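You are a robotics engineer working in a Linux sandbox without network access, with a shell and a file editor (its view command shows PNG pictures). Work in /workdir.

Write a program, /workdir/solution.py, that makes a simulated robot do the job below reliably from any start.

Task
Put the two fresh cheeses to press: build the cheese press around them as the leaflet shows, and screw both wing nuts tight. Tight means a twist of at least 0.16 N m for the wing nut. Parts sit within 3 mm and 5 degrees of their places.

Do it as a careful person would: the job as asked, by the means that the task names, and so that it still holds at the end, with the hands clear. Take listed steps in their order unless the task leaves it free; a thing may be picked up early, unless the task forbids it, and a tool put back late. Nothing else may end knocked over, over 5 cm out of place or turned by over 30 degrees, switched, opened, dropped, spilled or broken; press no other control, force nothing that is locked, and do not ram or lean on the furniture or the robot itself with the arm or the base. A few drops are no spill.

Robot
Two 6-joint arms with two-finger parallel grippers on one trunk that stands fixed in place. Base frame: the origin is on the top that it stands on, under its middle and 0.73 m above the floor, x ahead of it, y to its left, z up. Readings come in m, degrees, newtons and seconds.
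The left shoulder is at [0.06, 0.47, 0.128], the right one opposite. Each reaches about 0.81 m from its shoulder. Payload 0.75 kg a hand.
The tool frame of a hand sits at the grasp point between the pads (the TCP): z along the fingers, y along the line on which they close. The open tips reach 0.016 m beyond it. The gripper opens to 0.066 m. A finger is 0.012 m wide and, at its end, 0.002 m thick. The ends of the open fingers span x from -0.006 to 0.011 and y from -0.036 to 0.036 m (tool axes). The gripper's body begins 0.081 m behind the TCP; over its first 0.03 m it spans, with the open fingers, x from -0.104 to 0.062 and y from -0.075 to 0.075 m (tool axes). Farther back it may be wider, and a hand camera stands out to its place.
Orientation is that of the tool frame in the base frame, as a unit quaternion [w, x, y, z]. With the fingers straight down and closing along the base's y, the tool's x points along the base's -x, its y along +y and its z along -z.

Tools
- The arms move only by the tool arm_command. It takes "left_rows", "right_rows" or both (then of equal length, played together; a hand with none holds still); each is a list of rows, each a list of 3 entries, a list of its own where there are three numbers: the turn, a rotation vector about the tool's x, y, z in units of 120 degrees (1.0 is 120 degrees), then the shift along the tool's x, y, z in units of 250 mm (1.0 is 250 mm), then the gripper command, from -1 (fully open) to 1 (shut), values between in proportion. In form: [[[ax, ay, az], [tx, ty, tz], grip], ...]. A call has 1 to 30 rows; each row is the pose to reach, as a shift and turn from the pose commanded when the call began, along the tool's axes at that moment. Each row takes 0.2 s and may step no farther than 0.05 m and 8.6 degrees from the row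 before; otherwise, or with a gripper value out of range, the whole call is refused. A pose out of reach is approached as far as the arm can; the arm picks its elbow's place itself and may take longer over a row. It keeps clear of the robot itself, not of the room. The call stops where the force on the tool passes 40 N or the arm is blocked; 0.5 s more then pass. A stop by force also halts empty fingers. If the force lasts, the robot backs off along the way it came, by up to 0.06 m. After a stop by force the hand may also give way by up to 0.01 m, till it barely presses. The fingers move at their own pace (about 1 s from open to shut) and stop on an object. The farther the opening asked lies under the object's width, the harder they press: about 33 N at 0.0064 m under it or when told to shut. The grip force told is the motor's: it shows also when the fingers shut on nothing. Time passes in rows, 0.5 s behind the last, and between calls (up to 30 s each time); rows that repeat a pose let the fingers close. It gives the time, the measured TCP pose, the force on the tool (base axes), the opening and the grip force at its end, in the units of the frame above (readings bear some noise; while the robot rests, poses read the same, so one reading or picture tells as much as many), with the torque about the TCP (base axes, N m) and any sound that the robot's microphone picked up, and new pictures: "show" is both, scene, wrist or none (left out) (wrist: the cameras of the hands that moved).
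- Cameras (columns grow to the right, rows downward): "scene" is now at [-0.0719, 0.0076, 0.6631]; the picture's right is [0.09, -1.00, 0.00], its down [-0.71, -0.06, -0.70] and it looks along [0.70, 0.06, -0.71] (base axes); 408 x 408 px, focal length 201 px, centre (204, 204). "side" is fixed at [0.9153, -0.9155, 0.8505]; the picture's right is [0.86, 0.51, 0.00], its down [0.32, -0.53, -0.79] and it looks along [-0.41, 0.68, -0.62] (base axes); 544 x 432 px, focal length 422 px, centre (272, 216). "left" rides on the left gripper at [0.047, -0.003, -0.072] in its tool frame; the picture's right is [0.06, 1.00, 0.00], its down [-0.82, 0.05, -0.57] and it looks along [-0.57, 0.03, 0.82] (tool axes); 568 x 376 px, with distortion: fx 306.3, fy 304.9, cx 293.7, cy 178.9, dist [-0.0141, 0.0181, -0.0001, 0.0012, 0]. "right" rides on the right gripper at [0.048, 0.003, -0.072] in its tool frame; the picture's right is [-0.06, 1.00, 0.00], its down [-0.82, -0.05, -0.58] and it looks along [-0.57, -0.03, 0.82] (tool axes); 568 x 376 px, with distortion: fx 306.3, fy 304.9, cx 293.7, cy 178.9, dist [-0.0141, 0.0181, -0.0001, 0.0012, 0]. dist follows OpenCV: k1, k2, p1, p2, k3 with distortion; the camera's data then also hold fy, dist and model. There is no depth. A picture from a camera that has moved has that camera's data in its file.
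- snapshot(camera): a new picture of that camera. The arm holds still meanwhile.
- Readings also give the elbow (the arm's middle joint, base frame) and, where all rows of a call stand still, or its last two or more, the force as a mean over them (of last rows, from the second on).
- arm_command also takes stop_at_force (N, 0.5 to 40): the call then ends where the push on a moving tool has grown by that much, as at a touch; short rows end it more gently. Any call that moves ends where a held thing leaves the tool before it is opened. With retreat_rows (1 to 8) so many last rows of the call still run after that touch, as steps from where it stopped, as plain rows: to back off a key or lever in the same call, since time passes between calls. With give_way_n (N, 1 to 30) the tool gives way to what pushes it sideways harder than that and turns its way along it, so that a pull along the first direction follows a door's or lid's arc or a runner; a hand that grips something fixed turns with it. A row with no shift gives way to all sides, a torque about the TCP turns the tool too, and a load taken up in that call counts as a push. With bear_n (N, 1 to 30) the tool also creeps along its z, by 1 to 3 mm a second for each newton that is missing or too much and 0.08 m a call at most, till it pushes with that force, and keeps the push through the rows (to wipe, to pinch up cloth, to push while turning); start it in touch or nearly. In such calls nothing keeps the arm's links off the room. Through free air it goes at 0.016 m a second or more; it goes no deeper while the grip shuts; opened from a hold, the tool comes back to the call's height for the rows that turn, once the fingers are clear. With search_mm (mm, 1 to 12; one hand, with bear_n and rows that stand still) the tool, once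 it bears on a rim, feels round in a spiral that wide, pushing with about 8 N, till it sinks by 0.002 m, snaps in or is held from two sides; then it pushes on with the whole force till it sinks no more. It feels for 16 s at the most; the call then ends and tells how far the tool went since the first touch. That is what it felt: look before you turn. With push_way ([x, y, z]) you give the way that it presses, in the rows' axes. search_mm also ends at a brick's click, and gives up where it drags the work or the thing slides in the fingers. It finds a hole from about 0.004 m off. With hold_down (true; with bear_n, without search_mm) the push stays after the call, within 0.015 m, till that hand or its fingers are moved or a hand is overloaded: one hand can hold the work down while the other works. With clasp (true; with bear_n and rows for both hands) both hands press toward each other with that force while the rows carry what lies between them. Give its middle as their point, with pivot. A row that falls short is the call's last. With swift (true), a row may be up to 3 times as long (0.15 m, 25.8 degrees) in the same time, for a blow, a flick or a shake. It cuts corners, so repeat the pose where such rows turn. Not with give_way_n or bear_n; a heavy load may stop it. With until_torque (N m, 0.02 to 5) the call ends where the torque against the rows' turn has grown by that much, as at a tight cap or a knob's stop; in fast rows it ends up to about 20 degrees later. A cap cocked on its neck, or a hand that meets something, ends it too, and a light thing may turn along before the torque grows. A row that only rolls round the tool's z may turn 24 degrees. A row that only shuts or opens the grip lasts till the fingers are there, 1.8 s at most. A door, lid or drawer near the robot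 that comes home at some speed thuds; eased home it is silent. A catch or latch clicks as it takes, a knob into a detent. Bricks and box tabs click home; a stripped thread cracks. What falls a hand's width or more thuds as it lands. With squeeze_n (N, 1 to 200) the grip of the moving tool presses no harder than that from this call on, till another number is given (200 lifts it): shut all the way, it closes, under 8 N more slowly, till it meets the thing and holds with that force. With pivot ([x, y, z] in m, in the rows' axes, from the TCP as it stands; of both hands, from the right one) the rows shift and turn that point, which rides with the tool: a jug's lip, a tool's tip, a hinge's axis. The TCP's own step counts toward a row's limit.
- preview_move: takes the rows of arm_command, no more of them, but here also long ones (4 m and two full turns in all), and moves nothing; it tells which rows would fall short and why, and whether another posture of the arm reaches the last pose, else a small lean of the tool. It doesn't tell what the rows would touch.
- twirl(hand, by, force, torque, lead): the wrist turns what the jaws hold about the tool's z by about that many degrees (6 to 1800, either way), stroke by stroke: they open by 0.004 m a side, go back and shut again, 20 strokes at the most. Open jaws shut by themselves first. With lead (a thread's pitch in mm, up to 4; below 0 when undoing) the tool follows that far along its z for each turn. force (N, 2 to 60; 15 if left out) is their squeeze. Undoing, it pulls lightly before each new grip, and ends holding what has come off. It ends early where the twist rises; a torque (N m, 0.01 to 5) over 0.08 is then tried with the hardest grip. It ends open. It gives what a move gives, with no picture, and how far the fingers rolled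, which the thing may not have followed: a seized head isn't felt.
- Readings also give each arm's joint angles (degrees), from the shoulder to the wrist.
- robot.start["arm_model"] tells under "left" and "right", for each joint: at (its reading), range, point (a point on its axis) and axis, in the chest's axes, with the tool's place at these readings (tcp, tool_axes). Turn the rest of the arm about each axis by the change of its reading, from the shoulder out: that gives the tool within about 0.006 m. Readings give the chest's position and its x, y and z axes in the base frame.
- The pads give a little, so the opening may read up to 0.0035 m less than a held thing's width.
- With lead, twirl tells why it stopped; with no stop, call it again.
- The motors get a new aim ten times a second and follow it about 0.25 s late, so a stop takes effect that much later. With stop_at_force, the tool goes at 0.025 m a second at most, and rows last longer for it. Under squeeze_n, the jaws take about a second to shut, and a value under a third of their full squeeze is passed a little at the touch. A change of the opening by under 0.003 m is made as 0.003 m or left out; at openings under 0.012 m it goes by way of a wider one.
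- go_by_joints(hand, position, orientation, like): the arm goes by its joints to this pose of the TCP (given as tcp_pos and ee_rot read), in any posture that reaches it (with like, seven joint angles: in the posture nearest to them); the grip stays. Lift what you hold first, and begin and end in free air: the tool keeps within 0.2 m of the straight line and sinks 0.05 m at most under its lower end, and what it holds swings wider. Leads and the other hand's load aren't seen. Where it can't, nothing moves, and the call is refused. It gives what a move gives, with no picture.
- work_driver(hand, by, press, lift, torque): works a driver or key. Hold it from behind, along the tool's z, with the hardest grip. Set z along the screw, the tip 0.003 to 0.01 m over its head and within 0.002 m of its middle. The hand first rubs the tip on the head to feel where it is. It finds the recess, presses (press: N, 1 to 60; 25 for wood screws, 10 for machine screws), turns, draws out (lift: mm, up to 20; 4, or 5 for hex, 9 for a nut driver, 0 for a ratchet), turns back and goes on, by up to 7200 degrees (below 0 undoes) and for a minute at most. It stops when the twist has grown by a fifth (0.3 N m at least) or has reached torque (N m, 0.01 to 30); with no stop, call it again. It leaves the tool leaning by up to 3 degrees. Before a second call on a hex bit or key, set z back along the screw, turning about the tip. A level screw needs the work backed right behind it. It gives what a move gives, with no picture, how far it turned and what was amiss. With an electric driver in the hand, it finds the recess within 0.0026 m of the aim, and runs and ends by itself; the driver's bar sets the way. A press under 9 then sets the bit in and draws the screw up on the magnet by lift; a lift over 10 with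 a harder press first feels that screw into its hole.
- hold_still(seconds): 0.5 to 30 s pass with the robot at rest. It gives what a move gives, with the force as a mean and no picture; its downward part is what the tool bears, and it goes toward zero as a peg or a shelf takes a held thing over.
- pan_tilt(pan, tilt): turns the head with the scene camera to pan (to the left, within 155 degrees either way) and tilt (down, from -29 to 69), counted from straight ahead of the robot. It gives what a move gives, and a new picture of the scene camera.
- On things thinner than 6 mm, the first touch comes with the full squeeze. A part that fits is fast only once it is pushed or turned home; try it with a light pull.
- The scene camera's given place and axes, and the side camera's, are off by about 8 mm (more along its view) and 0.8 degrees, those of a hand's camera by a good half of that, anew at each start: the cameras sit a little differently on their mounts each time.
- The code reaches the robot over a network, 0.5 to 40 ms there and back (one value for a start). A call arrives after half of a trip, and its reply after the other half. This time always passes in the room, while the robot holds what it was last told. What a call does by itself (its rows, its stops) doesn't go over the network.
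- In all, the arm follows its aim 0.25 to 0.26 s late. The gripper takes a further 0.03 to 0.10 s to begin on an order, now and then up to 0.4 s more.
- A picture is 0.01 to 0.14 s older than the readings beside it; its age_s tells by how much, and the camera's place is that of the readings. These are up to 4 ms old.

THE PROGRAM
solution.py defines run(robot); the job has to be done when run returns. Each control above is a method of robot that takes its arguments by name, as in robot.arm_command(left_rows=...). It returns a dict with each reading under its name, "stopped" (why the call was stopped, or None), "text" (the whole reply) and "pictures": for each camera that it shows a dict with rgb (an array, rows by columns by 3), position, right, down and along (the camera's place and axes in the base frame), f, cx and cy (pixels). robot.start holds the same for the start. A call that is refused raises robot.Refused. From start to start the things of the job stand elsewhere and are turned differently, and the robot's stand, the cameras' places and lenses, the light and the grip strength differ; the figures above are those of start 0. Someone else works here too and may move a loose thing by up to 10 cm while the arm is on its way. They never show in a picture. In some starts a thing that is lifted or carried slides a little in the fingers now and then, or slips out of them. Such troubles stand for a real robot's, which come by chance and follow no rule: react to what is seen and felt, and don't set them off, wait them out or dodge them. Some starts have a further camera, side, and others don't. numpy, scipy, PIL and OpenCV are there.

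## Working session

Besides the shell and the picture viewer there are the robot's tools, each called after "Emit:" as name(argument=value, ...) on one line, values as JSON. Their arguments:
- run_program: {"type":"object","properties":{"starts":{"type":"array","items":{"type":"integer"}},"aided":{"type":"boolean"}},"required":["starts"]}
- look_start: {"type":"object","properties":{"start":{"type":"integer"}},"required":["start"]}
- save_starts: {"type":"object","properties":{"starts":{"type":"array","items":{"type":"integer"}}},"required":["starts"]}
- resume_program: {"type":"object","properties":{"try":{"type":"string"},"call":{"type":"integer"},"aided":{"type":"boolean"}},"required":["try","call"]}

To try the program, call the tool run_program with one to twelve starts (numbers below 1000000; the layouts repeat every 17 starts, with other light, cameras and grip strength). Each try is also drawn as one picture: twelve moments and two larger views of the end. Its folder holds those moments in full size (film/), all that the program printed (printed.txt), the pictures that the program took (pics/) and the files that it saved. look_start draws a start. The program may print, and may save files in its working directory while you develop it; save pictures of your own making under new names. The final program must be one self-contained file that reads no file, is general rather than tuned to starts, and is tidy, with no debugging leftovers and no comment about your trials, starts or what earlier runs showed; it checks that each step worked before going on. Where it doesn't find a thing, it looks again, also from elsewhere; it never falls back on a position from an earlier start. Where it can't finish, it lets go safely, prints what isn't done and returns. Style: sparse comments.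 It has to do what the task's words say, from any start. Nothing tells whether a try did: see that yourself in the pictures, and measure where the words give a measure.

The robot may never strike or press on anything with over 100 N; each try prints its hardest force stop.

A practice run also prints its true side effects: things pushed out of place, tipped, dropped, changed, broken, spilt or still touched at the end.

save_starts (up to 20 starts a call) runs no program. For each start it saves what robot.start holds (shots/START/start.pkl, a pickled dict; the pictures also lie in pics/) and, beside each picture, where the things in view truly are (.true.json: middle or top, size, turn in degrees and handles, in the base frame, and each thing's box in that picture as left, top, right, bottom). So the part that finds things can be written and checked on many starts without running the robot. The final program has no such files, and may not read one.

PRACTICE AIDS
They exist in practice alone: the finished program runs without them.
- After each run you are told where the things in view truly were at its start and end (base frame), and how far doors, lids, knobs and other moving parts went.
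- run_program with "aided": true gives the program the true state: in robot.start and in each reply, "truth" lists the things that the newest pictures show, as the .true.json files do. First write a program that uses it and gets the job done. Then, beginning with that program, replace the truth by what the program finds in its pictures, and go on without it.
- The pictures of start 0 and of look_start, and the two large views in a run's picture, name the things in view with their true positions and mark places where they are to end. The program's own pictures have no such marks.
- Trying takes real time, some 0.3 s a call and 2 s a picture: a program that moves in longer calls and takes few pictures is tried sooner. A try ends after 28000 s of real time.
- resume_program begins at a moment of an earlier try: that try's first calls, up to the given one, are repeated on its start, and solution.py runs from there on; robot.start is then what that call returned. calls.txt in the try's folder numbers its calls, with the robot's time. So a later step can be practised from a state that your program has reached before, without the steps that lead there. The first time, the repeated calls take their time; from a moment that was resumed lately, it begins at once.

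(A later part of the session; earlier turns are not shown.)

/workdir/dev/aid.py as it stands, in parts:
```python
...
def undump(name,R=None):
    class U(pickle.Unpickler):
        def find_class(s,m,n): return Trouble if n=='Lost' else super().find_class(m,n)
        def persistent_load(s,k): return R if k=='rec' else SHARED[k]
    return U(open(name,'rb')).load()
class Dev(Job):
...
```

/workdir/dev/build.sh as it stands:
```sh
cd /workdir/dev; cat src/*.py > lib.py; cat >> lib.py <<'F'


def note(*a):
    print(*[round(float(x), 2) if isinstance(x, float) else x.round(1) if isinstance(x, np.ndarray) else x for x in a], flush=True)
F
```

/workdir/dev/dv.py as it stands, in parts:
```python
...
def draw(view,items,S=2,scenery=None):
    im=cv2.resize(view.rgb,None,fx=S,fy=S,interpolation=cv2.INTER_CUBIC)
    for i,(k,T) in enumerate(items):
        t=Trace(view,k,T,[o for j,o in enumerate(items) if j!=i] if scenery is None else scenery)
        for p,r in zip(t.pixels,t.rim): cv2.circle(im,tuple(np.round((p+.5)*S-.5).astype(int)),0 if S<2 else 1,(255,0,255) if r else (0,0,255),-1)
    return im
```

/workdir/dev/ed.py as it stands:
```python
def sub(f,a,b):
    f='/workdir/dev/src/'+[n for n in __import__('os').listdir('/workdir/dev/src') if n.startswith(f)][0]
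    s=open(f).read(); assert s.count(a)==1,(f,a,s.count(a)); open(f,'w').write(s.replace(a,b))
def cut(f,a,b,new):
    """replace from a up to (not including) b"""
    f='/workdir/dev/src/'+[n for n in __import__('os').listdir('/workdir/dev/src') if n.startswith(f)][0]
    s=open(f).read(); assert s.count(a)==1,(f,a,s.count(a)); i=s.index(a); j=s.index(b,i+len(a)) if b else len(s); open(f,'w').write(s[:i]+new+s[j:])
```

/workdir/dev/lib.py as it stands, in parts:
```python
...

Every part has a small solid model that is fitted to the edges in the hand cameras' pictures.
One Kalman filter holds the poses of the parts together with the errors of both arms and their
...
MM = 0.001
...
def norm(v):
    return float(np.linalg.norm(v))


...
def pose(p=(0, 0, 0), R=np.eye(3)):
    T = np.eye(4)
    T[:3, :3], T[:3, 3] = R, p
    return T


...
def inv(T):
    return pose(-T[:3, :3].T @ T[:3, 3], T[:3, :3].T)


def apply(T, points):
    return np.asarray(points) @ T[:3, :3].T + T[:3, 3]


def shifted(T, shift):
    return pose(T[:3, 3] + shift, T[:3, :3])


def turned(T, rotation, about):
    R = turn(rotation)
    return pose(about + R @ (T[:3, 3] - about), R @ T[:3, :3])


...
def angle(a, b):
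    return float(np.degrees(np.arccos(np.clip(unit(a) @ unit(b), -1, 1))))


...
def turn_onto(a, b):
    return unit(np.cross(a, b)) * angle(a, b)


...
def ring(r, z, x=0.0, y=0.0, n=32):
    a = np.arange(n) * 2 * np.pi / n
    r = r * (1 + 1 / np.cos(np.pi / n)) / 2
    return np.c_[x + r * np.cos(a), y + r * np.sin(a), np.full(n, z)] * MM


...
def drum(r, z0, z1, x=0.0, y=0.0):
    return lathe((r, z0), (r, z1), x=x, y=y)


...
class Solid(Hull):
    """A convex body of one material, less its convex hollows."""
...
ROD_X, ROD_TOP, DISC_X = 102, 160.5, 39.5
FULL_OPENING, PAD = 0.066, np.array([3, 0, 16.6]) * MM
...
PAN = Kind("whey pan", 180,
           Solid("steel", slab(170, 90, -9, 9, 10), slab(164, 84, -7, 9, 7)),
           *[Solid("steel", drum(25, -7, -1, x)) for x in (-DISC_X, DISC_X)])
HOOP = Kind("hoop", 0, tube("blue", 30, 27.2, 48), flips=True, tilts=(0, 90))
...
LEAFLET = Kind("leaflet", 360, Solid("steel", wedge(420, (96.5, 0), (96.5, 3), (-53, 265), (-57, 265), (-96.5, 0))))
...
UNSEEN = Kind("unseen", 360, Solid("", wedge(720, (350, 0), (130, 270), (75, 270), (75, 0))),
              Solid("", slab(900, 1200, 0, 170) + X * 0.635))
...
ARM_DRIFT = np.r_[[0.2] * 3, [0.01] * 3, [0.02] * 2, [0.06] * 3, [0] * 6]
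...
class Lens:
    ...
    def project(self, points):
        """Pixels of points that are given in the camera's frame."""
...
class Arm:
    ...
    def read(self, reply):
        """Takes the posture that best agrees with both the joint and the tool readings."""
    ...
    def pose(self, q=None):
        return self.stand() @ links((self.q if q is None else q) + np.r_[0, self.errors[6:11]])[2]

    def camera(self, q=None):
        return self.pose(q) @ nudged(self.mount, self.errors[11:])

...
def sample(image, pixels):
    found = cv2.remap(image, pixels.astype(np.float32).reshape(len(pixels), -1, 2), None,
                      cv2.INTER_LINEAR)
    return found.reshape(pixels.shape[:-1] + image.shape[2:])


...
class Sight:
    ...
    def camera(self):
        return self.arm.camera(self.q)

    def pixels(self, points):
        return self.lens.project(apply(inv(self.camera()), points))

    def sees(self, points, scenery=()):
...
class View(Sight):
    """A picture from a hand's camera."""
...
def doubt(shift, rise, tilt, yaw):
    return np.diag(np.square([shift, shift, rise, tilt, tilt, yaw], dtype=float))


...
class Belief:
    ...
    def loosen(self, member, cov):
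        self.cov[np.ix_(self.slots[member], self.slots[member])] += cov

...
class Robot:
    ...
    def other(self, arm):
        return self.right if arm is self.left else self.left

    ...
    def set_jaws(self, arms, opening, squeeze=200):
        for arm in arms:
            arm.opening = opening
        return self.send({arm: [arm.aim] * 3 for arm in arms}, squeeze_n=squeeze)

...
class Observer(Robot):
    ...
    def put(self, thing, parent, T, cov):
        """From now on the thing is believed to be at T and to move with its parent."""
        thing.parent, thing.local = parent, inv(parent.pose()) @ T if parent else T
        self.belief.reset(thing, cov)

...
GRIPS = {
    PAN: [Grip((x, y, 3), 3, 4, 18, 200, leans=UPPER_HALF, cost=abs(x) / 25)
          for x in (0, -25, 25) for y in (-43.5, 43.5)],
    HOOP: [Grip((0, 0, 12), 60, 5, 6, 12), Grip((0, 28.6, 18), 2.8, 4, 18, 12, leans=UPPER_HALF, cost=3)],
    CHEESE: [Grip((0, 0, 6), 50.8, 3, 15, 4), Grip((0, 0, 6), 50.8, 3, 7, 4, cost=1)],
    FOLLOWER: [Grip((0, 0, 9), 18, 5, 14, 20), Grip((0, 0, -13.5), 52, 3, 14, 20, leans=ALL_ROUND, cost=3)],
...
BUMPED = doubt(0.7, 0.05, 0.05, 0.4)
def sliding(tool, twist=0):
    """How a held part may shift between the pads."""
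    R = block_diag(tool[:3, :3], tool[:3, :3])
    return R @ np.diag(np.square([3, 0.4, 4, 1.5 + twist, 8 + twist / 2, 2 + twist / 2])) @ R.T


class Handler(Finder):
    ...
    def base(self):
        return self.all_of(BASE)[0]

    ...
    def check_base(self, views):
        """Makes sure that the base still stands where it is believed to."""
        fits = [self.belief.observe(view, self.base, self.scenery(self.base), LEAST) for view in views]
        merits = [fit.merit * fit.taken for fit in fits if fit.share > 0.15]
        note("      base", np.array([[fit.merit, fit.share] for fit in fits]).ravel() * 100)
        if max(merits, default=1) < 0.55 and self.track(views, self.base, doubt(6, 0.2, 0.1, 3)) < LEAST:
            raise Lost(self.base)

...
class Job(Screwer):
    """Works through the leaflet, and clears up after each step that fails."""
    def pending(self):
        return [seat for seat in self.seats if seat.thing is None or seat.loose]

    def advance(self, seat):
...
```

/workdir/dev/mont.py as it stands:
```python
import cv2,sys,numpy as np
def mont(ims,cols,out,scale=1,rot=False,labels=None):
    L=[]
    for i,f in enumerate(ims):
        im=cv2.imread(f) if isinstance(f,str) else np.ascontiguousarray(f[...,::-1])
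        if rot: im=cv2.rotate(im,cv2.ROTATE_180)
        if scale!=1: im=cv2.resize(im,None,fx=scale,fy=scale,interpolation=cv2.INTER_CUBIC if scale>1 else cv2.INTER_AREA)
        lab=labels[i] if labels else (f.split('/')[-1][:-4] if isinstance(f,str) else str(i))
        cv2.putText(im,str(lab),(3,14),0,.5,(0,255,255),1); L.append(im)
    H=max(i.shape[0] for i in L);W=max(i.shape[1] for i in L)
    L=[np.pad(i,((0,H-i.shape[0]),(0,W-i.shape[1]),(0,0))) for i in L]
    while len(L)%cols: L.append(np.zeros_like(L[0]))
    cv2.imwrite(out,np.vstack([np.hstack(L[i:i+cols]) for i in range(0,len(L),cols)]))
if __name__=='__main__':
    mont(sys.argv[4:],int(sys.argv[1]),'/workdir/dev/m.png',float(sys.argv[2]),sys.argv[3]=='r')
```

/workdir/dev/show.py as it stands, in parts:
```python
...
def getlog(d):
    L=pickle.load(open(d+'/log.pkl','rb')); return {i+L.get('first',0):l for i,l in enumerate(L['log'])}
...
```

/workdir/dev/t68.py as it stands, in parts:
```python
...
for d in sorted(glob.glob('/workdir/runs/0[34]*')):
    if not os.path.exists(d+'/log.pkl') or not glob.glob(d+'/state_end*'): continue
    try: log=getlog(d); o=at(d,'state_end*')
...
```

```bash
cd /workdir/dev; export OMP_NUM_THREADS=1 OPENBLAS_NUM_THREADS=1; cat dv.py | head -60; cat > replay.py <<'E'
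"""replays logged replies under the present code; hook(o,call) may look at things"""
from show import *
class Done(BaseException): pass
class Fake:
    class Refused(Exception): pass
    def __init__(s,log,first,last): s.log,s.n,s.last=log,first,last
    def count(s): return s.n
    def __getattr__(s,name):
        if name.startswith('__'): raise AttributeError
        def call(**kw):
            s.n+=1
            if s.n>s.last: raise Done
            return dict(s.log[s.n]['r'])
        return call
def load(run,state,last):
    d=glob.glob('/workdir/runs/'+run)[0]; log=getlog(d); f=sorted(glob.glob(f'{d}/{state}*'))[0]; n=int(f[:-4].split('_')[-1])
    o=undump(f); o=o[0] if isinstance(o,tuple) else o; o.controls=Fake(log,n,last); return o,log
E
cat > t69.py <<'E'
from replay import *
o,log=load('040*123','state_1_37',58); ims=[];lab=[]
tr=Dev.track
def track(s,views,thing,wide):
    m=tr(s,views,thing,wide)
    if thing.parent:
        for v in views:
            it=[(t.kind,t.pose()) for t in s.things if t.kind not in (LEAFLET,UNSEEN)]
            ims.append(cv2.resize(draw(v,it,2),None,fx=.7,fy=.7,interpolation=cv2.INTER_AREA)); lab.append(f'{s.controls.n} {v.arm.side}')
    return m
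Dev.track=track
try: Job.advance(o,o.pending()[0])
except Done: pass
mont(ims[:4],2,'m.png',labels=lab)
E
python t69.py
```

```text
from lib import *
import pickle,json,glob,rec,time
from mont import mont
KN={'cheese press base':BASE,'whey pan':PAN,'press bar':BAR,'cheese hoop':HOOP,'fresh cheese':CHEESE,'cheese follower':FOLLOWER,'press spring':SPRING,'spring collar':COLLAR,'wing nut':NUT,'cheese hoop board':TRAY,'press bar board':TRAY}
def tpose(t):
    c=list(t['centre']); k=KN[t['name']]
    if k is BASE: c[2]=0
    if k is TRAY: c[2]=.005
    return flat(*c,t['yaw'])
def truths(log):
    th={}
    for l in log:
        for t in l['r'].get('truth') or []:
            if t['name'] in KN: th[(t['name'],round(t['centre'][0],2),round(t['centre'][1],2))]=t
    return list(th.values())
def draw(view,items,S=2,scenery=None):
    im=cv2.resize(view.rgb,None,fx=S,fy=S,interpolation=cv2.INTER_CUBIC)
    for i,(k,T) in enumerate(items):
        t=Trace(view,k,T,[o for j,o in enumerate(items) if j!=i] if scenery is None else scenery)
        for p,r in zip(t.pixels,t.rim): cv2.circle(im,tuple(np.round((p+.5)*S-.5).astype(int)),0 if S<2 else 1,(255,0,255) if r else (0,0,255),-1)
    return im
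   inspect 0.72 1 [-0.1 -0.1  0.2 -0.   0.   0. ]
   direct 0.8 right
   approach 0.78 [-0.  -0.1  0.  -0.1 -0.  -0. ]
   approach 0.84 [-0.1 -0.1 -0.  -0.1 -0.1 -0. ]
   width 2.2
   hold 0.78
   picked [ 0.6 -0.2  0.3  1.6  0.2 -0. ]
      shifted whey pan [72.3 77.4 61.2] [-0.3  3.9  2.  -0.6  0.9  0.1]
   hold 0.56
      base [0. 0.]
      base [69.6 51.7 87.8  9.4]
      rejected whey pan 0.65 [ 0.5 -0.2  0.  -0.5 -1.1  0.1]
      look 0.66 2 [ 1.1 -1.6  5.2 -1.5 -3.1  0.1]
   hover [ 0.1  0.2  3.1 -0.2 -0.1  0.1] [ 56.  29.  84.   5.  57. 140.]
   probe 0.0 [ 0.6  1.8  0.8  0.6 -0.5  0.2]
      base [92.4  9.4 68.  52.3]
      look 0.70 2 [ 0.6  1.3  0.5 -2.3 -1.3  0. ]
   aside 1.4 above 6.6
```

View /workdir/dev/m.png

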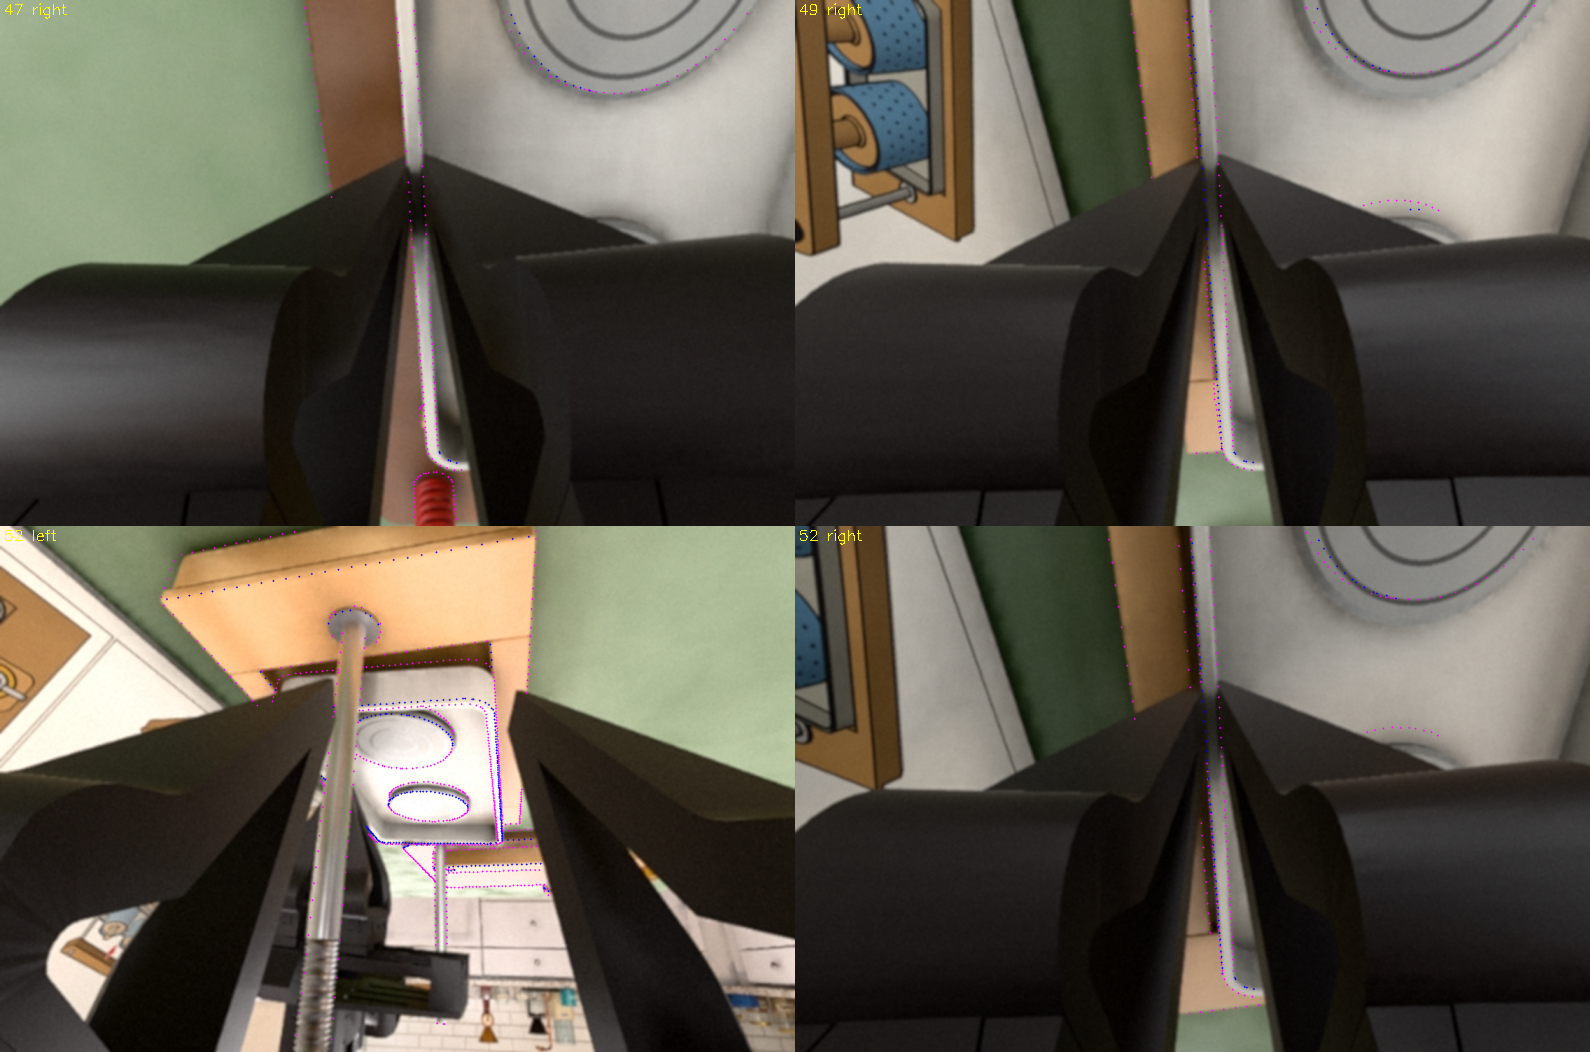

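```bash
cd /workdir/dev; export OMP_NUM_THREADS=1 OPENBLAS_NUM_THREADS=1; cat > t70.py <<'E'
from replay import *
import lib
lib.note=lambda *a:None
ims=[]
for st,state,last in ((123,37,47),(124,38,48),(130,37,47),(133,35,45)):
    o,log=load(f'040*{st}',f'state_1_{state}',last); V=[]
    tr=Job.track
    def track(s,views,thing,wide):
        m=tr(s,views,thing,wide)
        if not thing.parent: V.append((views[0],thing.pose(),views[0].camera()))
        return m
    Dev.track=track
    try: Job.advance(o,o.pending()[0])
    except Done: pass
    for v,T,C in V[1:]:
        for x in (-DISC_X,DISC_X):
            rs=np.arange(2,29,.1); P=np.array([ring(r,-1,x,n=90) for r in rs]); seen=v.sees(apply(T,P[200]))
            if seen.mean()<.6: continue
            px=v.lens.project(apply(inv(C)@T,P)); g=sample(v.rgb.astype(np.float32).mean(2),px)[:,seen].mean(1)
            mins=[(round(rs[i],1),int(g[max(i-15,0):i+15].max()-g[i])) for i in range(5,len(rs)-5) if g[i]==g[i-5:i+6].min() and g[max(i-15,0):i+15].max()-g[i]>6]
            print(st,round(seen.mean(),2),mins)
    v,T,C=V[1]; G=np.moveaxis(np.mgrid[-50:50:.2,-90:90:.2,-1:0],0,-1)[:,:,0][...,[1,0,2]]*MM
    ims.append(sample(v.rgb,v.lens.project(apply(inv(C)@T,G))))
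mont(ims,2,'m.png')
E
python t70.py
```

```text
(no output)
```

View /workdir/dev/m.png

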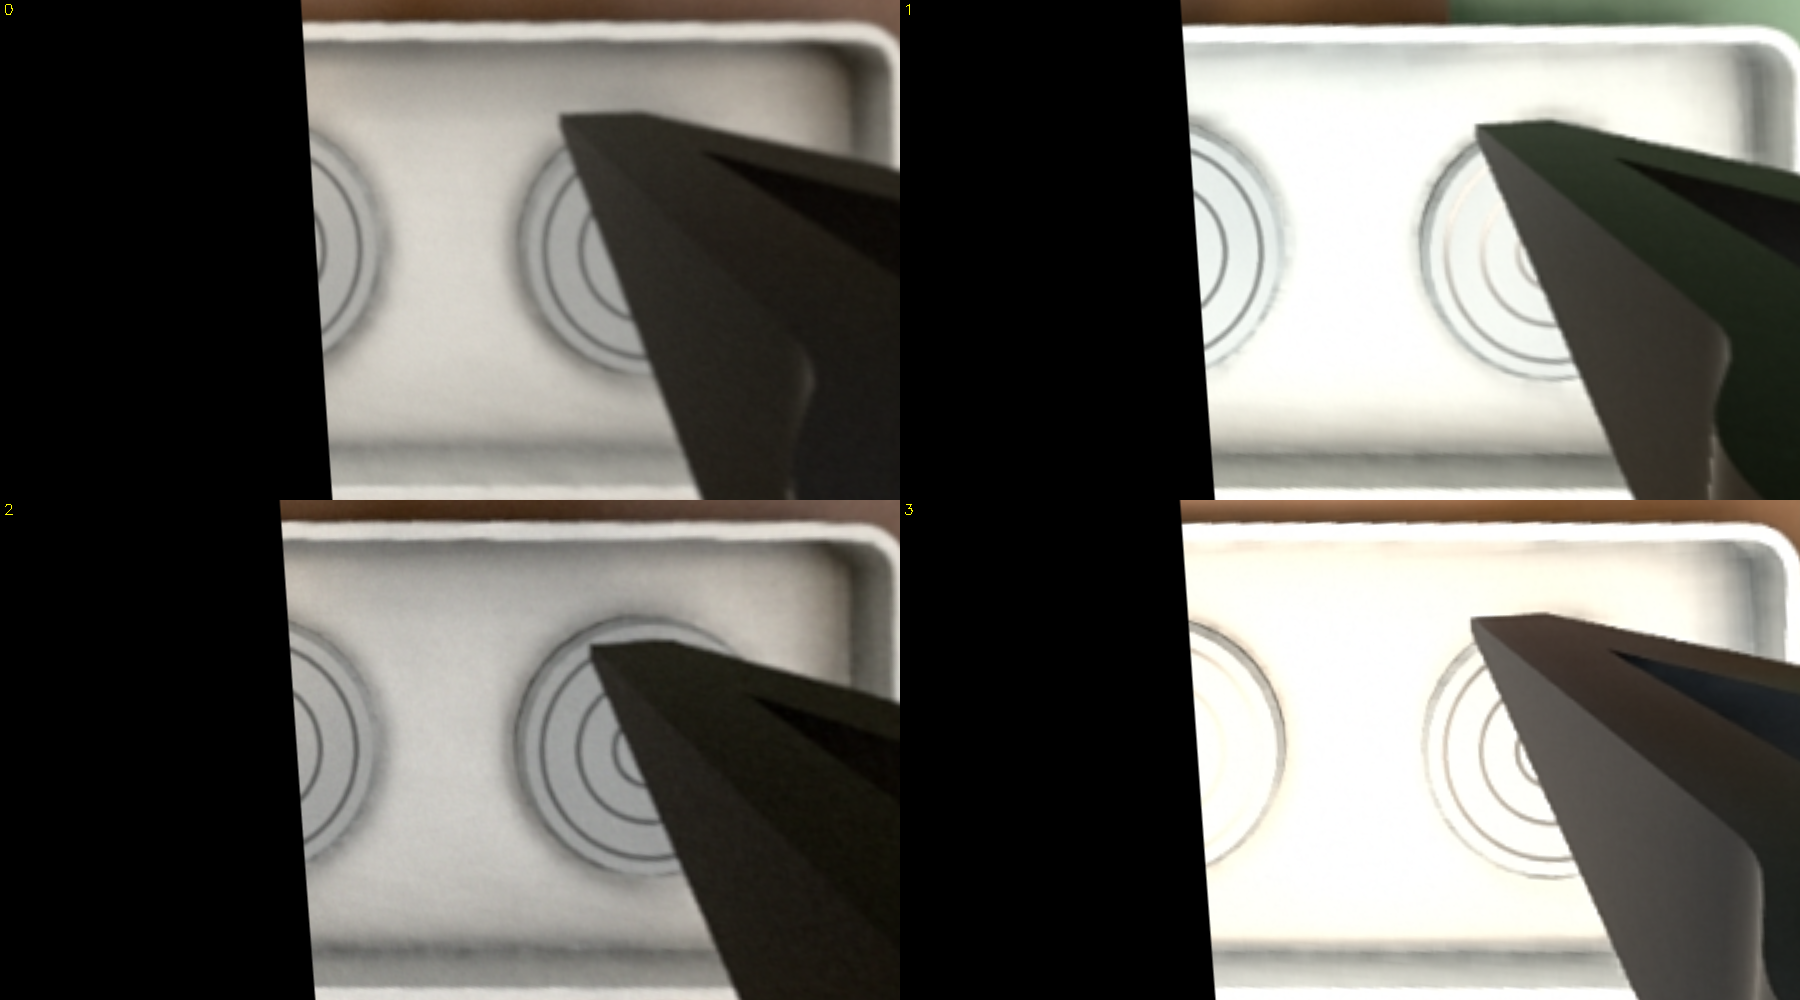

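```bash
cd /workdir/dev; export OMP_NUM_THREADS=1 OPENBLAS_NUM_THREADS=1; cat > t71.py <<'E'
"""in-hand tracking of a kind against the truth, from logged views"""
from replay import *
import lib
lib.note=lambda *a:None
name=sys.argv[1]; idx=sys.argv[2].split(','); verbose=len(sys.argv)>4
E=[]
for d in sorted(glob.glob('/workdir/runs/'+sys.argv[3])):
  fs=[f for i in idx for f in sorted(glob.glob(f'{d}/state_{i}_*'))[:1]]
  if not fs or not os.path.exists(d+'/log.pkl'): continue
  log=getlog(d)
  for f in fs:
    n=int(f[:-4].split('_')[-1]); o=undump(f); o.controls=Fake(log,n,99999)
    seat=o.pending()[0]; thing=min([t for t in of(o,seat.kind) if t.parent is None],key=lambda t:norm((t.pose()-seat.pose())[:3,3]))
    arm=None; out=[]; pend=[]
    for i in range(n+1,max(log)):
        l=log[i]; r=l['r']
        for a in o.arms: a.read(r)
        s=[a for a in o.arms if a.side+'_rows' in l['kw']]
        if not s: continue
        if r['stopped']: break
        if 'squeeze_n' in l['kw']:
            if l['kw'][s[0].side+'_rows'][0][2]>.99:
                arm=s[0]; local=inv(arm.pose())@thing.pose()
                if thing.kind is PAN:
                    c=min([apply(local,g.point) for g in GRIPS[PAN]],key=lambda c:norm(c-PAD)); sq=turn_onto(local[:3,1]*np.sign(local[1,1]),Y); local=shifted(turned(local,sq,c),-Y*c[1])
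                o.put(thing,arm,arm.pose()@local,np.diag(np.square([1.5,.5,1.5,3,3,3])))
            elif arm: break
        if len(l['kw'][s[0].side+'_rows'])>11: o.belief.loosen(s[0],np.diag(ARM_DRIFT**2))
        if r['pictures']:
            v=View(r['pictures'][s[0].side],s[0],o.other(s[0]))
            if not arm: o.track([v],thing,doubt(5,1,2,6)); continue
            pend.append(v); nx=log[i+1]
            if nx['r']['pictures'] and any(len(x)==1 for k,x in nx['kw'].items() if 'rows' in k): continue
            o.belief.loosen(thing,doubt(1,1,2,1) if len(pend)>1 else doubt(.5,.5,1,1))
            if len(pend)>1: o.belief.loosen(o.base,BUMPED); o.check_base(pend)
            m=o.track(pend,thing,sliding(arm.pose())); k=len(pend); pend=[]
            tr={t['name']:t for t in sorted(r['truth'],key=lambda t:-norm(np.array(t['centre'])-thing.pose()[:3,3]))}
            if k>1 and name in tr and 'cheese press base' in tr:
                e=((thing.pose()[:3,3]-o.base.pose()[:3,3])-(np.array(tr[name]['centre'])-np.array(tr['cheese press base']['centre'])*[1,1,0]))/MM
                tl=angle(thing.pose()[:3,2],Z); tl=min(tl,180-tl)-min(tr[name]['tilt'],180-tr[name]['tilt'])
                out.append(np.r_[e,tl,m]); 
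                if len(out)>3: break
    if out: E+=out; print(d[-12:],f.split('_')[-2],' | '.join('%4.1f %4.1f %4.1f %4.1f m%.2f'%tuple(x) for x in out))
E=np.array(E); print(len(E),'rms',np.sqrt((E**2).mean(0)))
E
python t71.py "whey pan" 1 "040*"; python - <<'E'
from ed import *
sub('c_','''*[Solid("steel", drum(25, -7, -1, x)) for x in (-DISC_X, DISC_X)])''','''*[Solid(skin, drum(r, -7, -1, x)) for x in (-DISC_X, DISC_X)
             for skin, r in (("steel", 25), ("groove", 21), ("groove", 14))])''')
E
bash build.sh;  python t71.py "whey pan" 1 "040*"
```

```text
040_start124 1 -0.6 -2.1 -2.2  0.6 m0.77 |  0.0 -1.5 -1.9 -0.7 m0.78 |  0.2 -0.9 -1.7  0.2 m0.81 | -0.6 -1.3 -1.7 -0.3 m0.78
040_start126 1  0.2 -1.0 -0.0  1.2 m0.69 |  0.7  0.3 -0.5  0.4 m0.71 |  0.8  0.6 -0.4  0.2 m0.80 |  0.3  0.2 -1.0  0.4 m0.74
040_start129 1 -0.4  0.5 -2.7 -0.2 m0.72 | -0.5 -1.4 -3.8  0.6 m0.63
040_start130 1  0.5 -0.0 -0.8  0.8 m0.66 |  1.1 -0.3 -1.0  2.0 m0.61 | -0.1  0.5 -0.0  0.2 m0.69 |  0.4 -0.6  0.9 -0.1 m0.68
040_start133 1 -0.6 -2.5 -2.8 -0.5 m0.72 | -0.1 -0.6 -1.9  0.4 m0.69 |  0.1 -1.0 -1.4 -0.7 m0.72
040_start135 1  0.8 -0.8 -1.2  0.7 m0.74 |  0.9  0.4  0.3  0.7 m0.83
19 rms [0.56 1.09 1.7  0.71 0.73]
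040_start124 1 -0.4 -1.4 -1.9  0.5 m0.72 |  0.2 -1.2 -1.6 -0.8 m0.74 |  0.4 -0.3 -1.3 -0.0 m0.76 | -0.4 -0.7 -1.2 -0.5 m0.74
040_start126 1  0.4  0.8  0.3  1.2 m0.68 |  0.9  1.6  0.2  0.3 m0.70 |  1.1  1.3 -0.6  0.2 m0.76 |  0.5  1.2 -0.4  0.4 m0.72
040_start129 1 -0.6  0.5 -2.1 -0.4 m0.70 | -0.3 -0.3 -2.8 -0.7 m0.71
040_start130 1  0.3 -0.0 -0.6  0.7 m0.63 |  1.1 -0.3 -1.1  2.1 m0.64 | -0.2  0.5 -0.3  0.1 m0.67 |  0.4  0.1 -0.1 -0.6 m0.68
040_start133 1 -0.1 -1.3 -2.3 -0.6 m0.70 | -0.1 -0.2 -1.7  0.4 m0.67 |  0.1 -0.5 -1.1 -0.9 m0.71
040_start135 1  0.9 -0.3 -0.5  0.7 m0.76 |  0.8  0.1  0.1  0.7 m0.81
19 rms [0.57 0.84 1.33 0.76 0.71]
```

```bash
cd /workdir/dev; export OMP_NUM_THREADS=1 OPENBLAS_NUM_THREADS=1; python - <<'E'
s=open('t71.py').read()
s=s.replace("sorted(glob.glob(f'{d}/state_{i}_*'))[:1]","sorted(glob.glob(f'{d}/state_{i}_*'),key=lambda f:int(f[:-4].split('_')[-1]))[:1]")
s=s.replace("k=len(pend); pend=[]","""k=len(pend)
            if verbose and k>1 and len(out)==0:
                it=[(t.kind,t.pose()) for t in o.things if t.kind not in (LEAFLET,UNSEEN)]
                for v in pend:
                    if v.arm is not arm or sys.argv[4]=='b':
                        c=(v.pixels(thing.pose()[None,:3,3])[0]*2).astype(int).clip([300,225],[836,527]); ims.append(draw(v,it,2)[c[1]-225:c[1]+225,c[0]-300:c[0]+300]); lab.append(f'{d[-3:]} {i}')
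            pend=[]""").replace("E=[]","E=[];ims=[];lab=[]")+"if verbose: mont(ims[:6],3,'m.png',labels=lab)\n"
open('t71.py','w').write(s)
E
python t71.py "whey pan" 1 "040*" v
```

```text
040_start123 1 -0.3 -1.5 -0.8  0.3 m0.54 |  0.1 -0.1 -0.6  0.3 m0.65 | -0.1  0.2 -0.5  0.6 m0.63 | -0.2 -0.2 -0.8  0.2 m0.64
040_start124 1 -0.4 -1.4 -1.9  0.5 m0.72 |  0.2 -1.2 -1.6 -0.8 m0.74 |  0.4 -0.3 -1.3 -0.0 m0.76 | -0.4 -0.7 -1.2 -0.5 m0.74
040_start126 1  0.4  0.8  0.3  1.2 m0.68 |  0.9  1.6  0.2  0.3 m0.70 |  1.1  1.3 -0.6  0.2 m0.76 |  0.5  1.2 -0.4  0.4 m0.72
040_start129 1 -0.6  0.5 -2.1 -0.4 m0.70 | -0.3 -0.3 -2.8 -0.7 m0.71
040_start130 1  0.3 -0.0 -0.6  0.7 m0.63 |  1.1 -0.3 -1.1  2.1 m0.64 | -0.2  0.5 -0.3  0.1 m0.67 |  0.4  0.1 -0.1 -0.6 m0.68
040_start133 1 -0.1 -1.3 -2.3 -0.6 m0.70 | -0.1 -0.2 -1.7  0.4 m0.67 |  0.1 -0.5 -1.1 -0.9 m0.71
040_start135 1  0.9 -0.3 -0.5  0.7 m0.76 |  0.8  0.1  0.1  0.7 m0.81
23 rms [0.52 0.83 1.24 0.71 0.7 ]
```

View /workdir/dev/m.png

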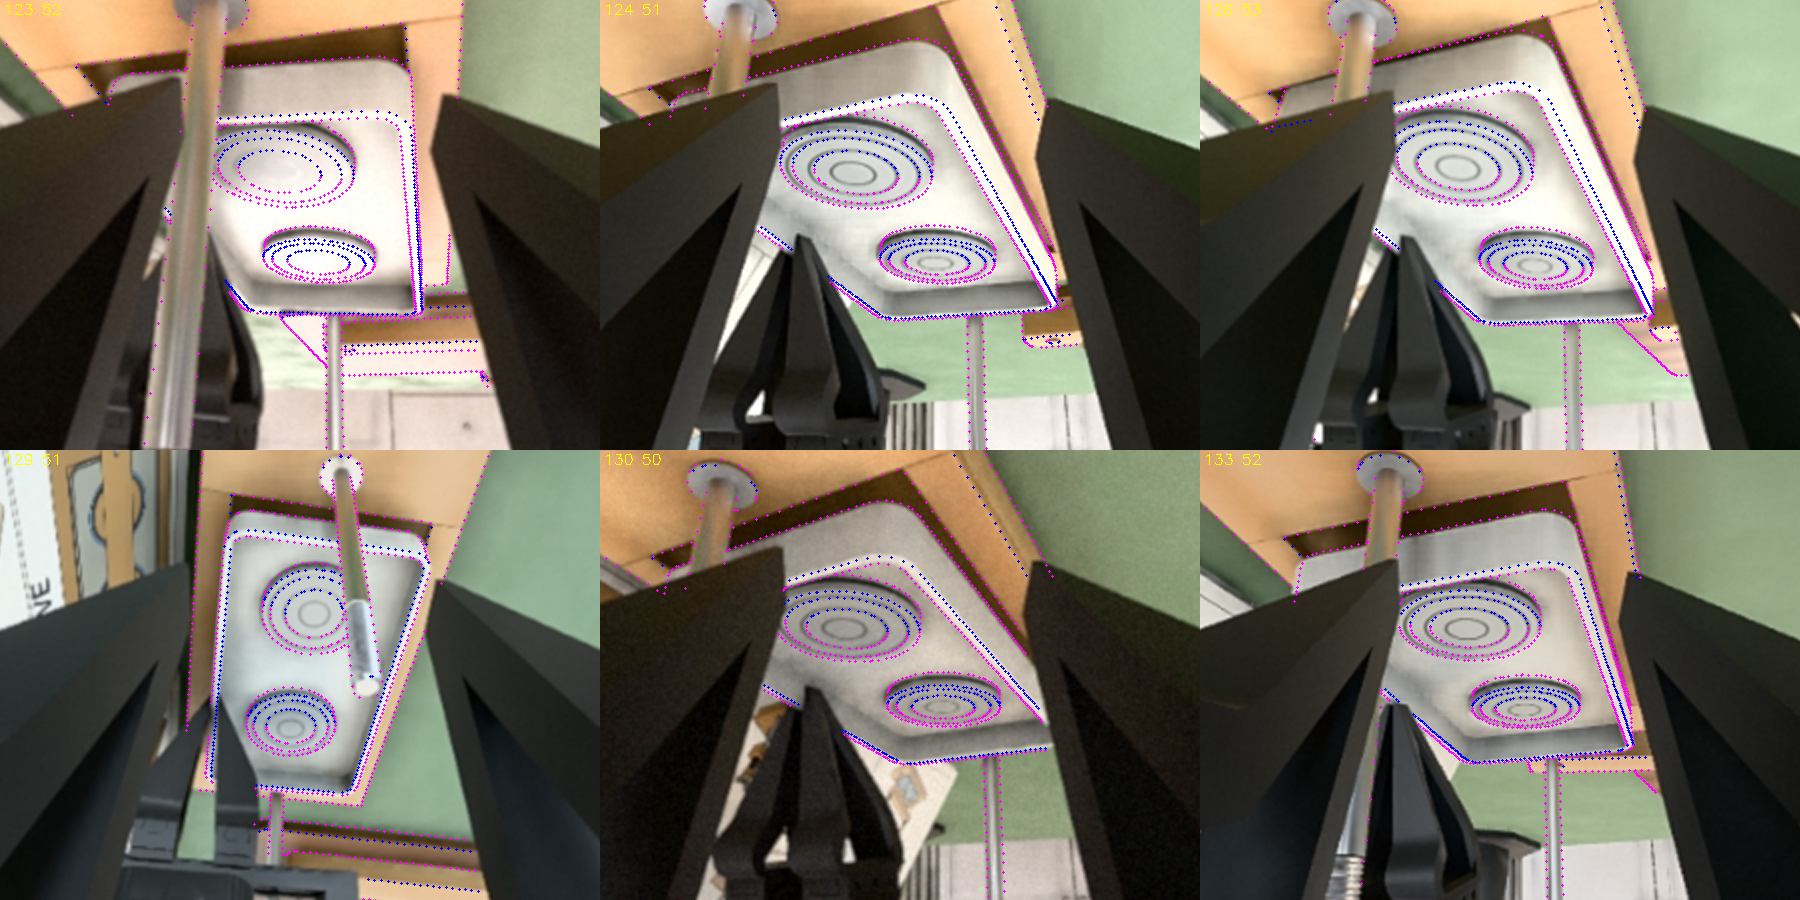

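```bash
cd /workdir/dev; export OMP_NUM_THREADS=1 OPENBLAS_NUM_THREADS=1; cat > t72.py <<'E'
from show import *
for d in sorted(glob.glob('/workdir/runs/0[2-4]*')):
    if not os.path.exists(d+'/printed.txt') or 'left the tool' not in open(d+'/printed.txt').read() or not os.path.exists(d+'/log.pkl'): continue
    log=getlog(d)
    for i,l in log.items():
        r=l['r']
        if r['stopped'] and 'left the' in r['stopped']:
            s='left' if 'left_rows' in l['kw'] else 'right'; p=log[i-1]['r']
            g=max(j for j in log if j<i and 'squeeze_n' in log[j]['kw'])
            def near(r,P): 
                t=min([t for t in r['truth'] if 'board' not in t['name']],key=lambda t:norm(np.array(t['centre'])-P)); return t['name'],(np.array(t['centre'])/MM).round().astype(int).tolist(),t['tilt']
            print(d[-12:],i,'grip@',g,r['stopped'][:18],len(l['kw'][s+'_rows']),'from',(np.array(p[s+'_tcp_pos'])/MM).round(),'to',(np.array(r[s+'_tcp_pos'])/MM).round(),'w %.1f->%.1f'%(p[s+'_grip_width']/MM,r[s+'_grip_width']/MM),[round(log[j]['r'][s+'_grip_width']/MM,1) for j in range(i+1,min(i+4,max(log)))],near(p,np.array(p[s+'_tcp_pos'])))
            nm=near(p,np.array(p[s+'_tcp_pos']))[0]
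            for j in (i,i+3):
              if j in log: print('      ',[((np.array(t['centre'])/MM).round().astype(int).tolist(),t['tilt']) for t in log[j]['r']['truth'] if t['name']==nm])
E
python t72.py
```

```text
035_start106 556 grip@ 555 stopped in row 7 ( 12 from [ 390. -122.  175.] to [ 390. -123.  175.] w 39.6->14.2 [] ('wing nut', [390, -125, 162], 0)
       [([385, -128, 162], 0), ([393, 76, 162], 0)]Traceback (most recent call last):
  File "/workdir/dev/t72.py", line 9, in <module>
    g=max(j for j in log if j<i and 'squeeze_n' in log[j]['kw'])
ValueError: max() iterable argument is empty
```

```bash
cd /workdir/dev; export OMP_NUM_THREADS=1 OPENBLAS_NUM_THREADS=1; sed -i "s#runs/0\[2-4\]\*#runs/040*#" t72.py; python t72.py
```

```text
040_start128 161 grip@ 158 stopped in row 15  15 from [ 283. -478.   76.] to [ 413. -376.   96.] w 2.2->0.0 [0.0, 20.9, 20.9] ('whey pan', [275, -439, 58], 3)
       [([352, -398, 15], 7)]
       [([352, -398, 15], 7)]
040_start130 93 grip@ 90 stopped in row 6 ( 18 from [639. 200.  87.] to [540.  71. 122.] w 59.4->43.9 [0.0, 0.0, 0.0] ('cheese hoop', [644, 195, 71], 1)
       []
       []
040_start133 80 grip@ 78 stopped in row 7 ( 7 from [610. 286.  66.] to [609. 287.  95.] w 59.6->47.8 [0.2, 0.2, 0.2] ('cheese hoop', [621, 289, 45], 1)
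       [([627, 333, 34], 0), ([679, 399, 34], 0)]
       [([627, 333, 34], 0), ([679, 399, 34], 0)]
040_start133 318 grip@ 316 stopped in row 7 ( 7 from [ 454. -140.   48.] to [ 455. -139.   76.] w 29.6->0.0 [0.0, 50.4, 50.4] ('press bar', [446, -138, 35], 0)
       [([445, -143, 19], 0)]
       [([445, -143, 19], 0)]
040_start135 96 grip@ 93 stopped in row 11  23 from [613. 485.  91.] to [538. 195. 185.] w 58.8->46.9 [0.0, 0.0, 0.0] ('cheese hoop', [618, 486, 72], 12)
       [([576, 260, 34], 0), ([399, -7, 46], 0)]
       [([576, 260, 34], 0), ([399, -7, 46], 0)]
```

```bash
cd /workdir/dev; for s in 126 128 130 133 135; do echo "#### $s"; grep -A14 RECOVER /workdir/runs/040_start$s/printed.txt | grep -E "RECOVER|candidate|in seat|inspect|==" | cut -c1-100 | head -34; done; grep -B1 -A12 "^== 14" /workdir/runs/040_start126/printed.txt | head -20 | cut -c1-100; grep -E "candidate wing" /workdir/runs/040_start126/printed.txt | head -8
```

```text
#### 126
   RECOVER a wing nut is not where it should be
   candidate wing nut [438.9 -15.4  32.3] 0.23 0.79 -0.07 0.74
== 14 wing nut call 623
   inspect 0.24 1 [ 0.  0.  0.  0. -0.  0.]
lib.py", line 1493, in inspect call 625
   RECOVER a wing nut is not where it should be
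   candidate wing nut [427.3 -37.9  45. ] 172.65 0.27 0.39 0.36
   candidate wing nut [574.7 -10.3   8. ] 90.0 0.01 0.09 0.03
   candidate wing nut [435.6  27.5  30.6] 23.07 0.53 0.53 0.66
   candidate wing nut [400.3  -5.3  79.6] 12.18 0.34 0.04 0.29
   candidate wing nut [420.8  64.8 119.5] 0.69 0.49 0.0 0.46
== 14 wing nut call 633
   inspect 0.18 1 [-0.  0. -0. -0.  0. -0.]
lib.py", line 1493, in inspect call 636
   RECOVER a wing nut is not where it should be
   candidate wing nut [428.1 109.4 119.7] 179.49 0.38 0.3 0.47
   candidate wing nut [387.9 -42.3 117.1] 89.96 0.28 0.15 0.32
   candidate wing nut [414.   93.5 119.4] 179.8 0.33 0.28 0.42
   candidate wing nut [392.5 -62.4 121.6] 13.61 0.53 -0.01 0.5
   candidate wing nut [400.5  57.2  70.2] 17.62 0.59 0.03 0.45
   candidate wing nut [405.2 102.1  74.7] 37.34 0.22 0.07 0.21
   candidate wing nut [391.6 -31.9  56.9] 37.76 0.38 0.22 0.37
   candidate wing nut [409.8 116.1  66.8] 35.3 0.29 0.17 0.31
   candidate wing nut [396.4  73.  119.2] 179.51 0.13 0.1 0.16
   candidate wing nut [414.9  29.4 118.3] 0.14 0.13 -0.04 0.12
   candidate wing nut [406.3  84.7 119.3] 179.54 0.17 0.09 0.2
   candidate wing nut [392.3 -62.7 120.2] 0.26 0.48 0.0 0.48
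   candidate wing nut [ 726.5 -171.2    8.2] 89.98 0.19 0.16 0.24
   candidate wing nut [398.7  75.6 119.3] 179.62 0.13 0.08 0.16
#### 128
   RECOVER a whey pan is not where it should be
   candidate whey pan [ 284.9 -433.7    9.7] 0.62 0.6 0.27 0.69
   candidate whey pan [ 364.  -444.7    9.1] 0.11 0.2 0.04 0.21
   candidate whey pan [ 205.7 -434.7    9.1] 1.08 0.3 0.1 0.33
   candidate whey pan [ 244.9 -383.1    9.4] 1.23 0.18 0.02 0.18
   candidate whey pan [ 317.8 -501.7    8. ] 0.91 0.11 0.06 0.13
== 1 whey pan call 61
   inspect 0.68 1 [-0.3  0.2  0.2  0.1  0.2  0.1]
   RECOVER stopped in row 15 (right hand): the held thing left the tool; the commanded pose is now t
   candidate whey pan [ 352.9 -399.2   15.5] 7.14 0.7 0.28 0.76
== 1 whey pan call 169
   inspect 0.70 1 [ 0.1  0.4 -0.4  0.   0.1  0. ]
== 1 whey pan call 187
#### 130
   RECOVER stopped in row 6 (left hand): the held thing left the tool; the commanded pose is now the
   RECOVER a hoop is not where it should be
   candidate hoop [500.3  61.8  30. ] 90.19 0.39 0.25 0.46
   RECOVER a move was refused (row 1 steps farther than a row can; nothing moved)
   candidate hoop [524.7  32.1  30.9] 87.27 0.45 0.26 0.5
   RECOVER a move was refused (row 1 steps farther than a row can; nothing moved)
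   candidate hoop [519.3  38.   30.5] 90.24 0.43 0.26 0.51
== 2 hoop call 178
   inspect 0.00 1 [ 0.  0.  0.  0. -0.  0.]
lib.py", line 1493, in inspect call 180
   RECOVER a hoop is not where it should be
   candidate hoop [548.9   2.8  25. ] 0.42 0.83 0.76 1.06
== 2 hoop call 187
   inspect 0.85 1 [ 0.1  0.3 -0.   0.   0.   0. ]
   RECOVER a hoop is not where it should be
   candidate hoop [661.6 528.5  30.2] 90.05 0.24 0.01 0.24
   candidate hoop [599.5 548.3  30.9] 89.88 0.47 0.29 0.56
   candidate hoop [732.1 518.5  30.5] 90.56 0.35 0.21 0.41
== 3 hoop call 235
   inspect 0.04 1 [ 0.  0.  0. -0.  0.  0.]
lib.py", line 1493, in inspect call 236
   RECOVER a hoop is not where it should be
   candidate hoop [657.8 608.6  30.7] 89.26 0.22 0.02 0.22
   candidate hoop [609.1 601.2  33.4] 0.33 0.83 0.85 0.84
== 3 hoop call 244
   inspect 0.93 1 [ 0.  -0.1  0.1 -0.1 -0.   0. ]
   RECOVER a cheese is not where it should be
   candidate cheese [465.6 354.1  32.7] 89.9 0.4 0.01 0.41
   candidate cheese [680.3 192.6  34.3] 90.01 0.23 -0.02 0.23
   candidate cheese [533.  453.5  21. ] 3.38 0.79 0.59 0.86
== 4 cheese call 293
   inspect 0.04 1 [ 0.  0.  0. -0.  0.  0.]
#### 133
   RECOVER stopped in row 7 (left hand): the held thing left the tool; the commanded pose is now the
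   RECOVER a hoop is not where it should be
   candidate hoop [514.3 347.4  33. ] 0.05 0.07 0.0 0.07
   RECOVER stopped in row 4 (left hand): the force on the tool passed its limit at 48 N (the reading
   RECOVER a hoop is not where it should be
   candidate hoop [667.5 315.7  38.2] 89.77 0.28 -0.02 0.27
   candidate hoop [627.7 334.5  33.8] 0.54 0.91 0.69 1.12
== 2 hoop call 134
   inspect 0.92 1 [-0.  -0.   0.2  0.   0.   0. ]
   RECOVER a hoop is not where it should be
   candidate hoop [628.9 334.1  33.8] 0.33 0.86 0.65 1.05
== 2 hoop call 147
   inspect 0.90 1 [ 0.   0.   0.1 -0.  -0.  -0. ]
   RECOVER stopped in row 7 (right hand): the held thing left the tool; the commanded pose is now th
   candidate bar [ 445.7 -141.9   19.3] 0.34 0.96 0.73 1.14
== 8 bar call 325
   inspect 0.97 1 [-0.  0.  0. -0.  0.  0.]
   RECOVER the wing nut cannot be put in as it is held
== 13 wing nut call 469
   inspect 0.60 1 [-0.   0.   0.  -0.  -0.2 -0.1]
   RECOVER a wing nut is not where it should be
   candidate wing nut [ 364.1 -442.2    8.7] 88.92 0.64 0.56 0.78
== 14 wing nut call 635
   inspect 0.65 1 [-0.   0.   0.   0.   0.2 -0.2]
#### 135
   RECOVER stopped in row 11 (left hand): the held thing left the tool; the commanded pose is now th
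   RECOVER a hoop is not where it should be
   candidate hoop [549.6 288.3  46.9] 3.72 0.62 0.26 0.67
   candidate hoop [391.8 619.4  30. ] 89.77 0.18 0.02 0.18
   candidate hoop [472.7 715.8  30. ] 90.01 0.29 0.24 0.36
   candidate hoop [506.3 317.1  45.4] 10.96 0.48 0.19 0.36
   candidate hoop [376.1 733.9  29.3] 90.25 0.26 0.05 0.27
== 3 hoop call 115
   inspect 0.51 1 [ 23.5 -23.9  -4.8   0.3  -2.   -0. ]
   RECOVER the hoop has moved
== 3 hoop call 123
   inspect 0.91 1 [-0.1  0.2 -0.2  0.1  0.1  0. ]
   RECOVER a cheese is not where it should be
   candidate cheese [496.  391.3  25.3] 5.19 0.77 0.69 0.95
== 5 cheese call 179
   inspect 0.78 1 [ 0.1 -0.1 -0.1  0.3  0.6  0. ]
   RECOVER the bar is not in its seat
== 8 bar call 352
   inspect 0.88 1 [-0.2 -1.6 -0.8 -0.2 -0.6  0. ]
   RECOVER the bar is not in its seat
== 8 bar call 392
   inspect 0.87 1 [ 0.1 -0.6  0.7  0.   0.7 -0.2]
   RECOVER the bar is not in its seat
== 8 bar call 433
   inspect 0.87 1 [ 0.2 -0.8  0.3  0.   0.1 -0.3]
   RECOVER the bar is not in its seat
== 8 bar call 469
   inspect 0.93 1 [ 0.3 -1.   1.   0.4  0.4 -0.2]
   took 517s cpu 7s
== 14 wing nut call 612
   candidate wing nut [373.9 -39.7 120. ] 0.08 0.66 0.31 0.75
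   took 10s cpu 3s
== 14 wing nut call 614
   inspect 0.16 1 [ 0. -0.  0.  0.  0.  0.]
lib.py", line 1493, in inspect call 616
   RECOVER a wing nut is not where it should be
   candidate wing nut [438.9 -15.4  32.3] 0.23 0.79 -0.07 0.74
== 14 wing nut call 623
   inspect 0.24 1 [ 0.  0.  0.  0. -0.  0.]
lib.py", line 1493, in inspect call 625
   RECOVER a wing nut is not where it should be
   candidate wing nut [427.3 -37.9  45. ] 172.65 0.27 0.39 0.36
   candidate wing nut [574.7 -10.3   8. ] 90.0 0.01 0.09 0.03
   candidate wing nut [435.6  27.5  30.6] 23.07 0.53 0.53 0.66
   candidate wing nut [400.3  -5.3  79.6] 12.18 0.34 0.04 0.29
   candidate wing nut [420.8  64.8 119.5] 0.69 0.49 0.0 0.46
== 14 wing nut call 633
   inspect 0.18 1 [-0.  0. -0. -0.  0. -0.]
   candidate wing nut [ 475.4 -377.3   10.8] 80.54 0.64 0.73 0.83
   candidate wing nut [ 488.1 -629.7    8. ] 89.84 0.16 0.11 0.19
   candidate wing nut [ 469.4 -629.4    7.9] 89.97 0.16 0.07 0.19
   candidate wing nut [ 276.7 -617.5   14.7] 49.74 0.36 0.04 0.34
   candidate wing nut [ 637.9 -565.1   10.4] 179.86 0.22 0.03 0.22
   candidate wing nut [ 403.6 -558.8   10.8] 0.31 0.28 0.14 0.33
   candidate wing nut [373.9 -39.7 120. ] 0.08 0.66 0.31 0.75
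   candidate wing nut [438.9 -15.4  32.3] 0.23 0.79 -0.07 0.74
```

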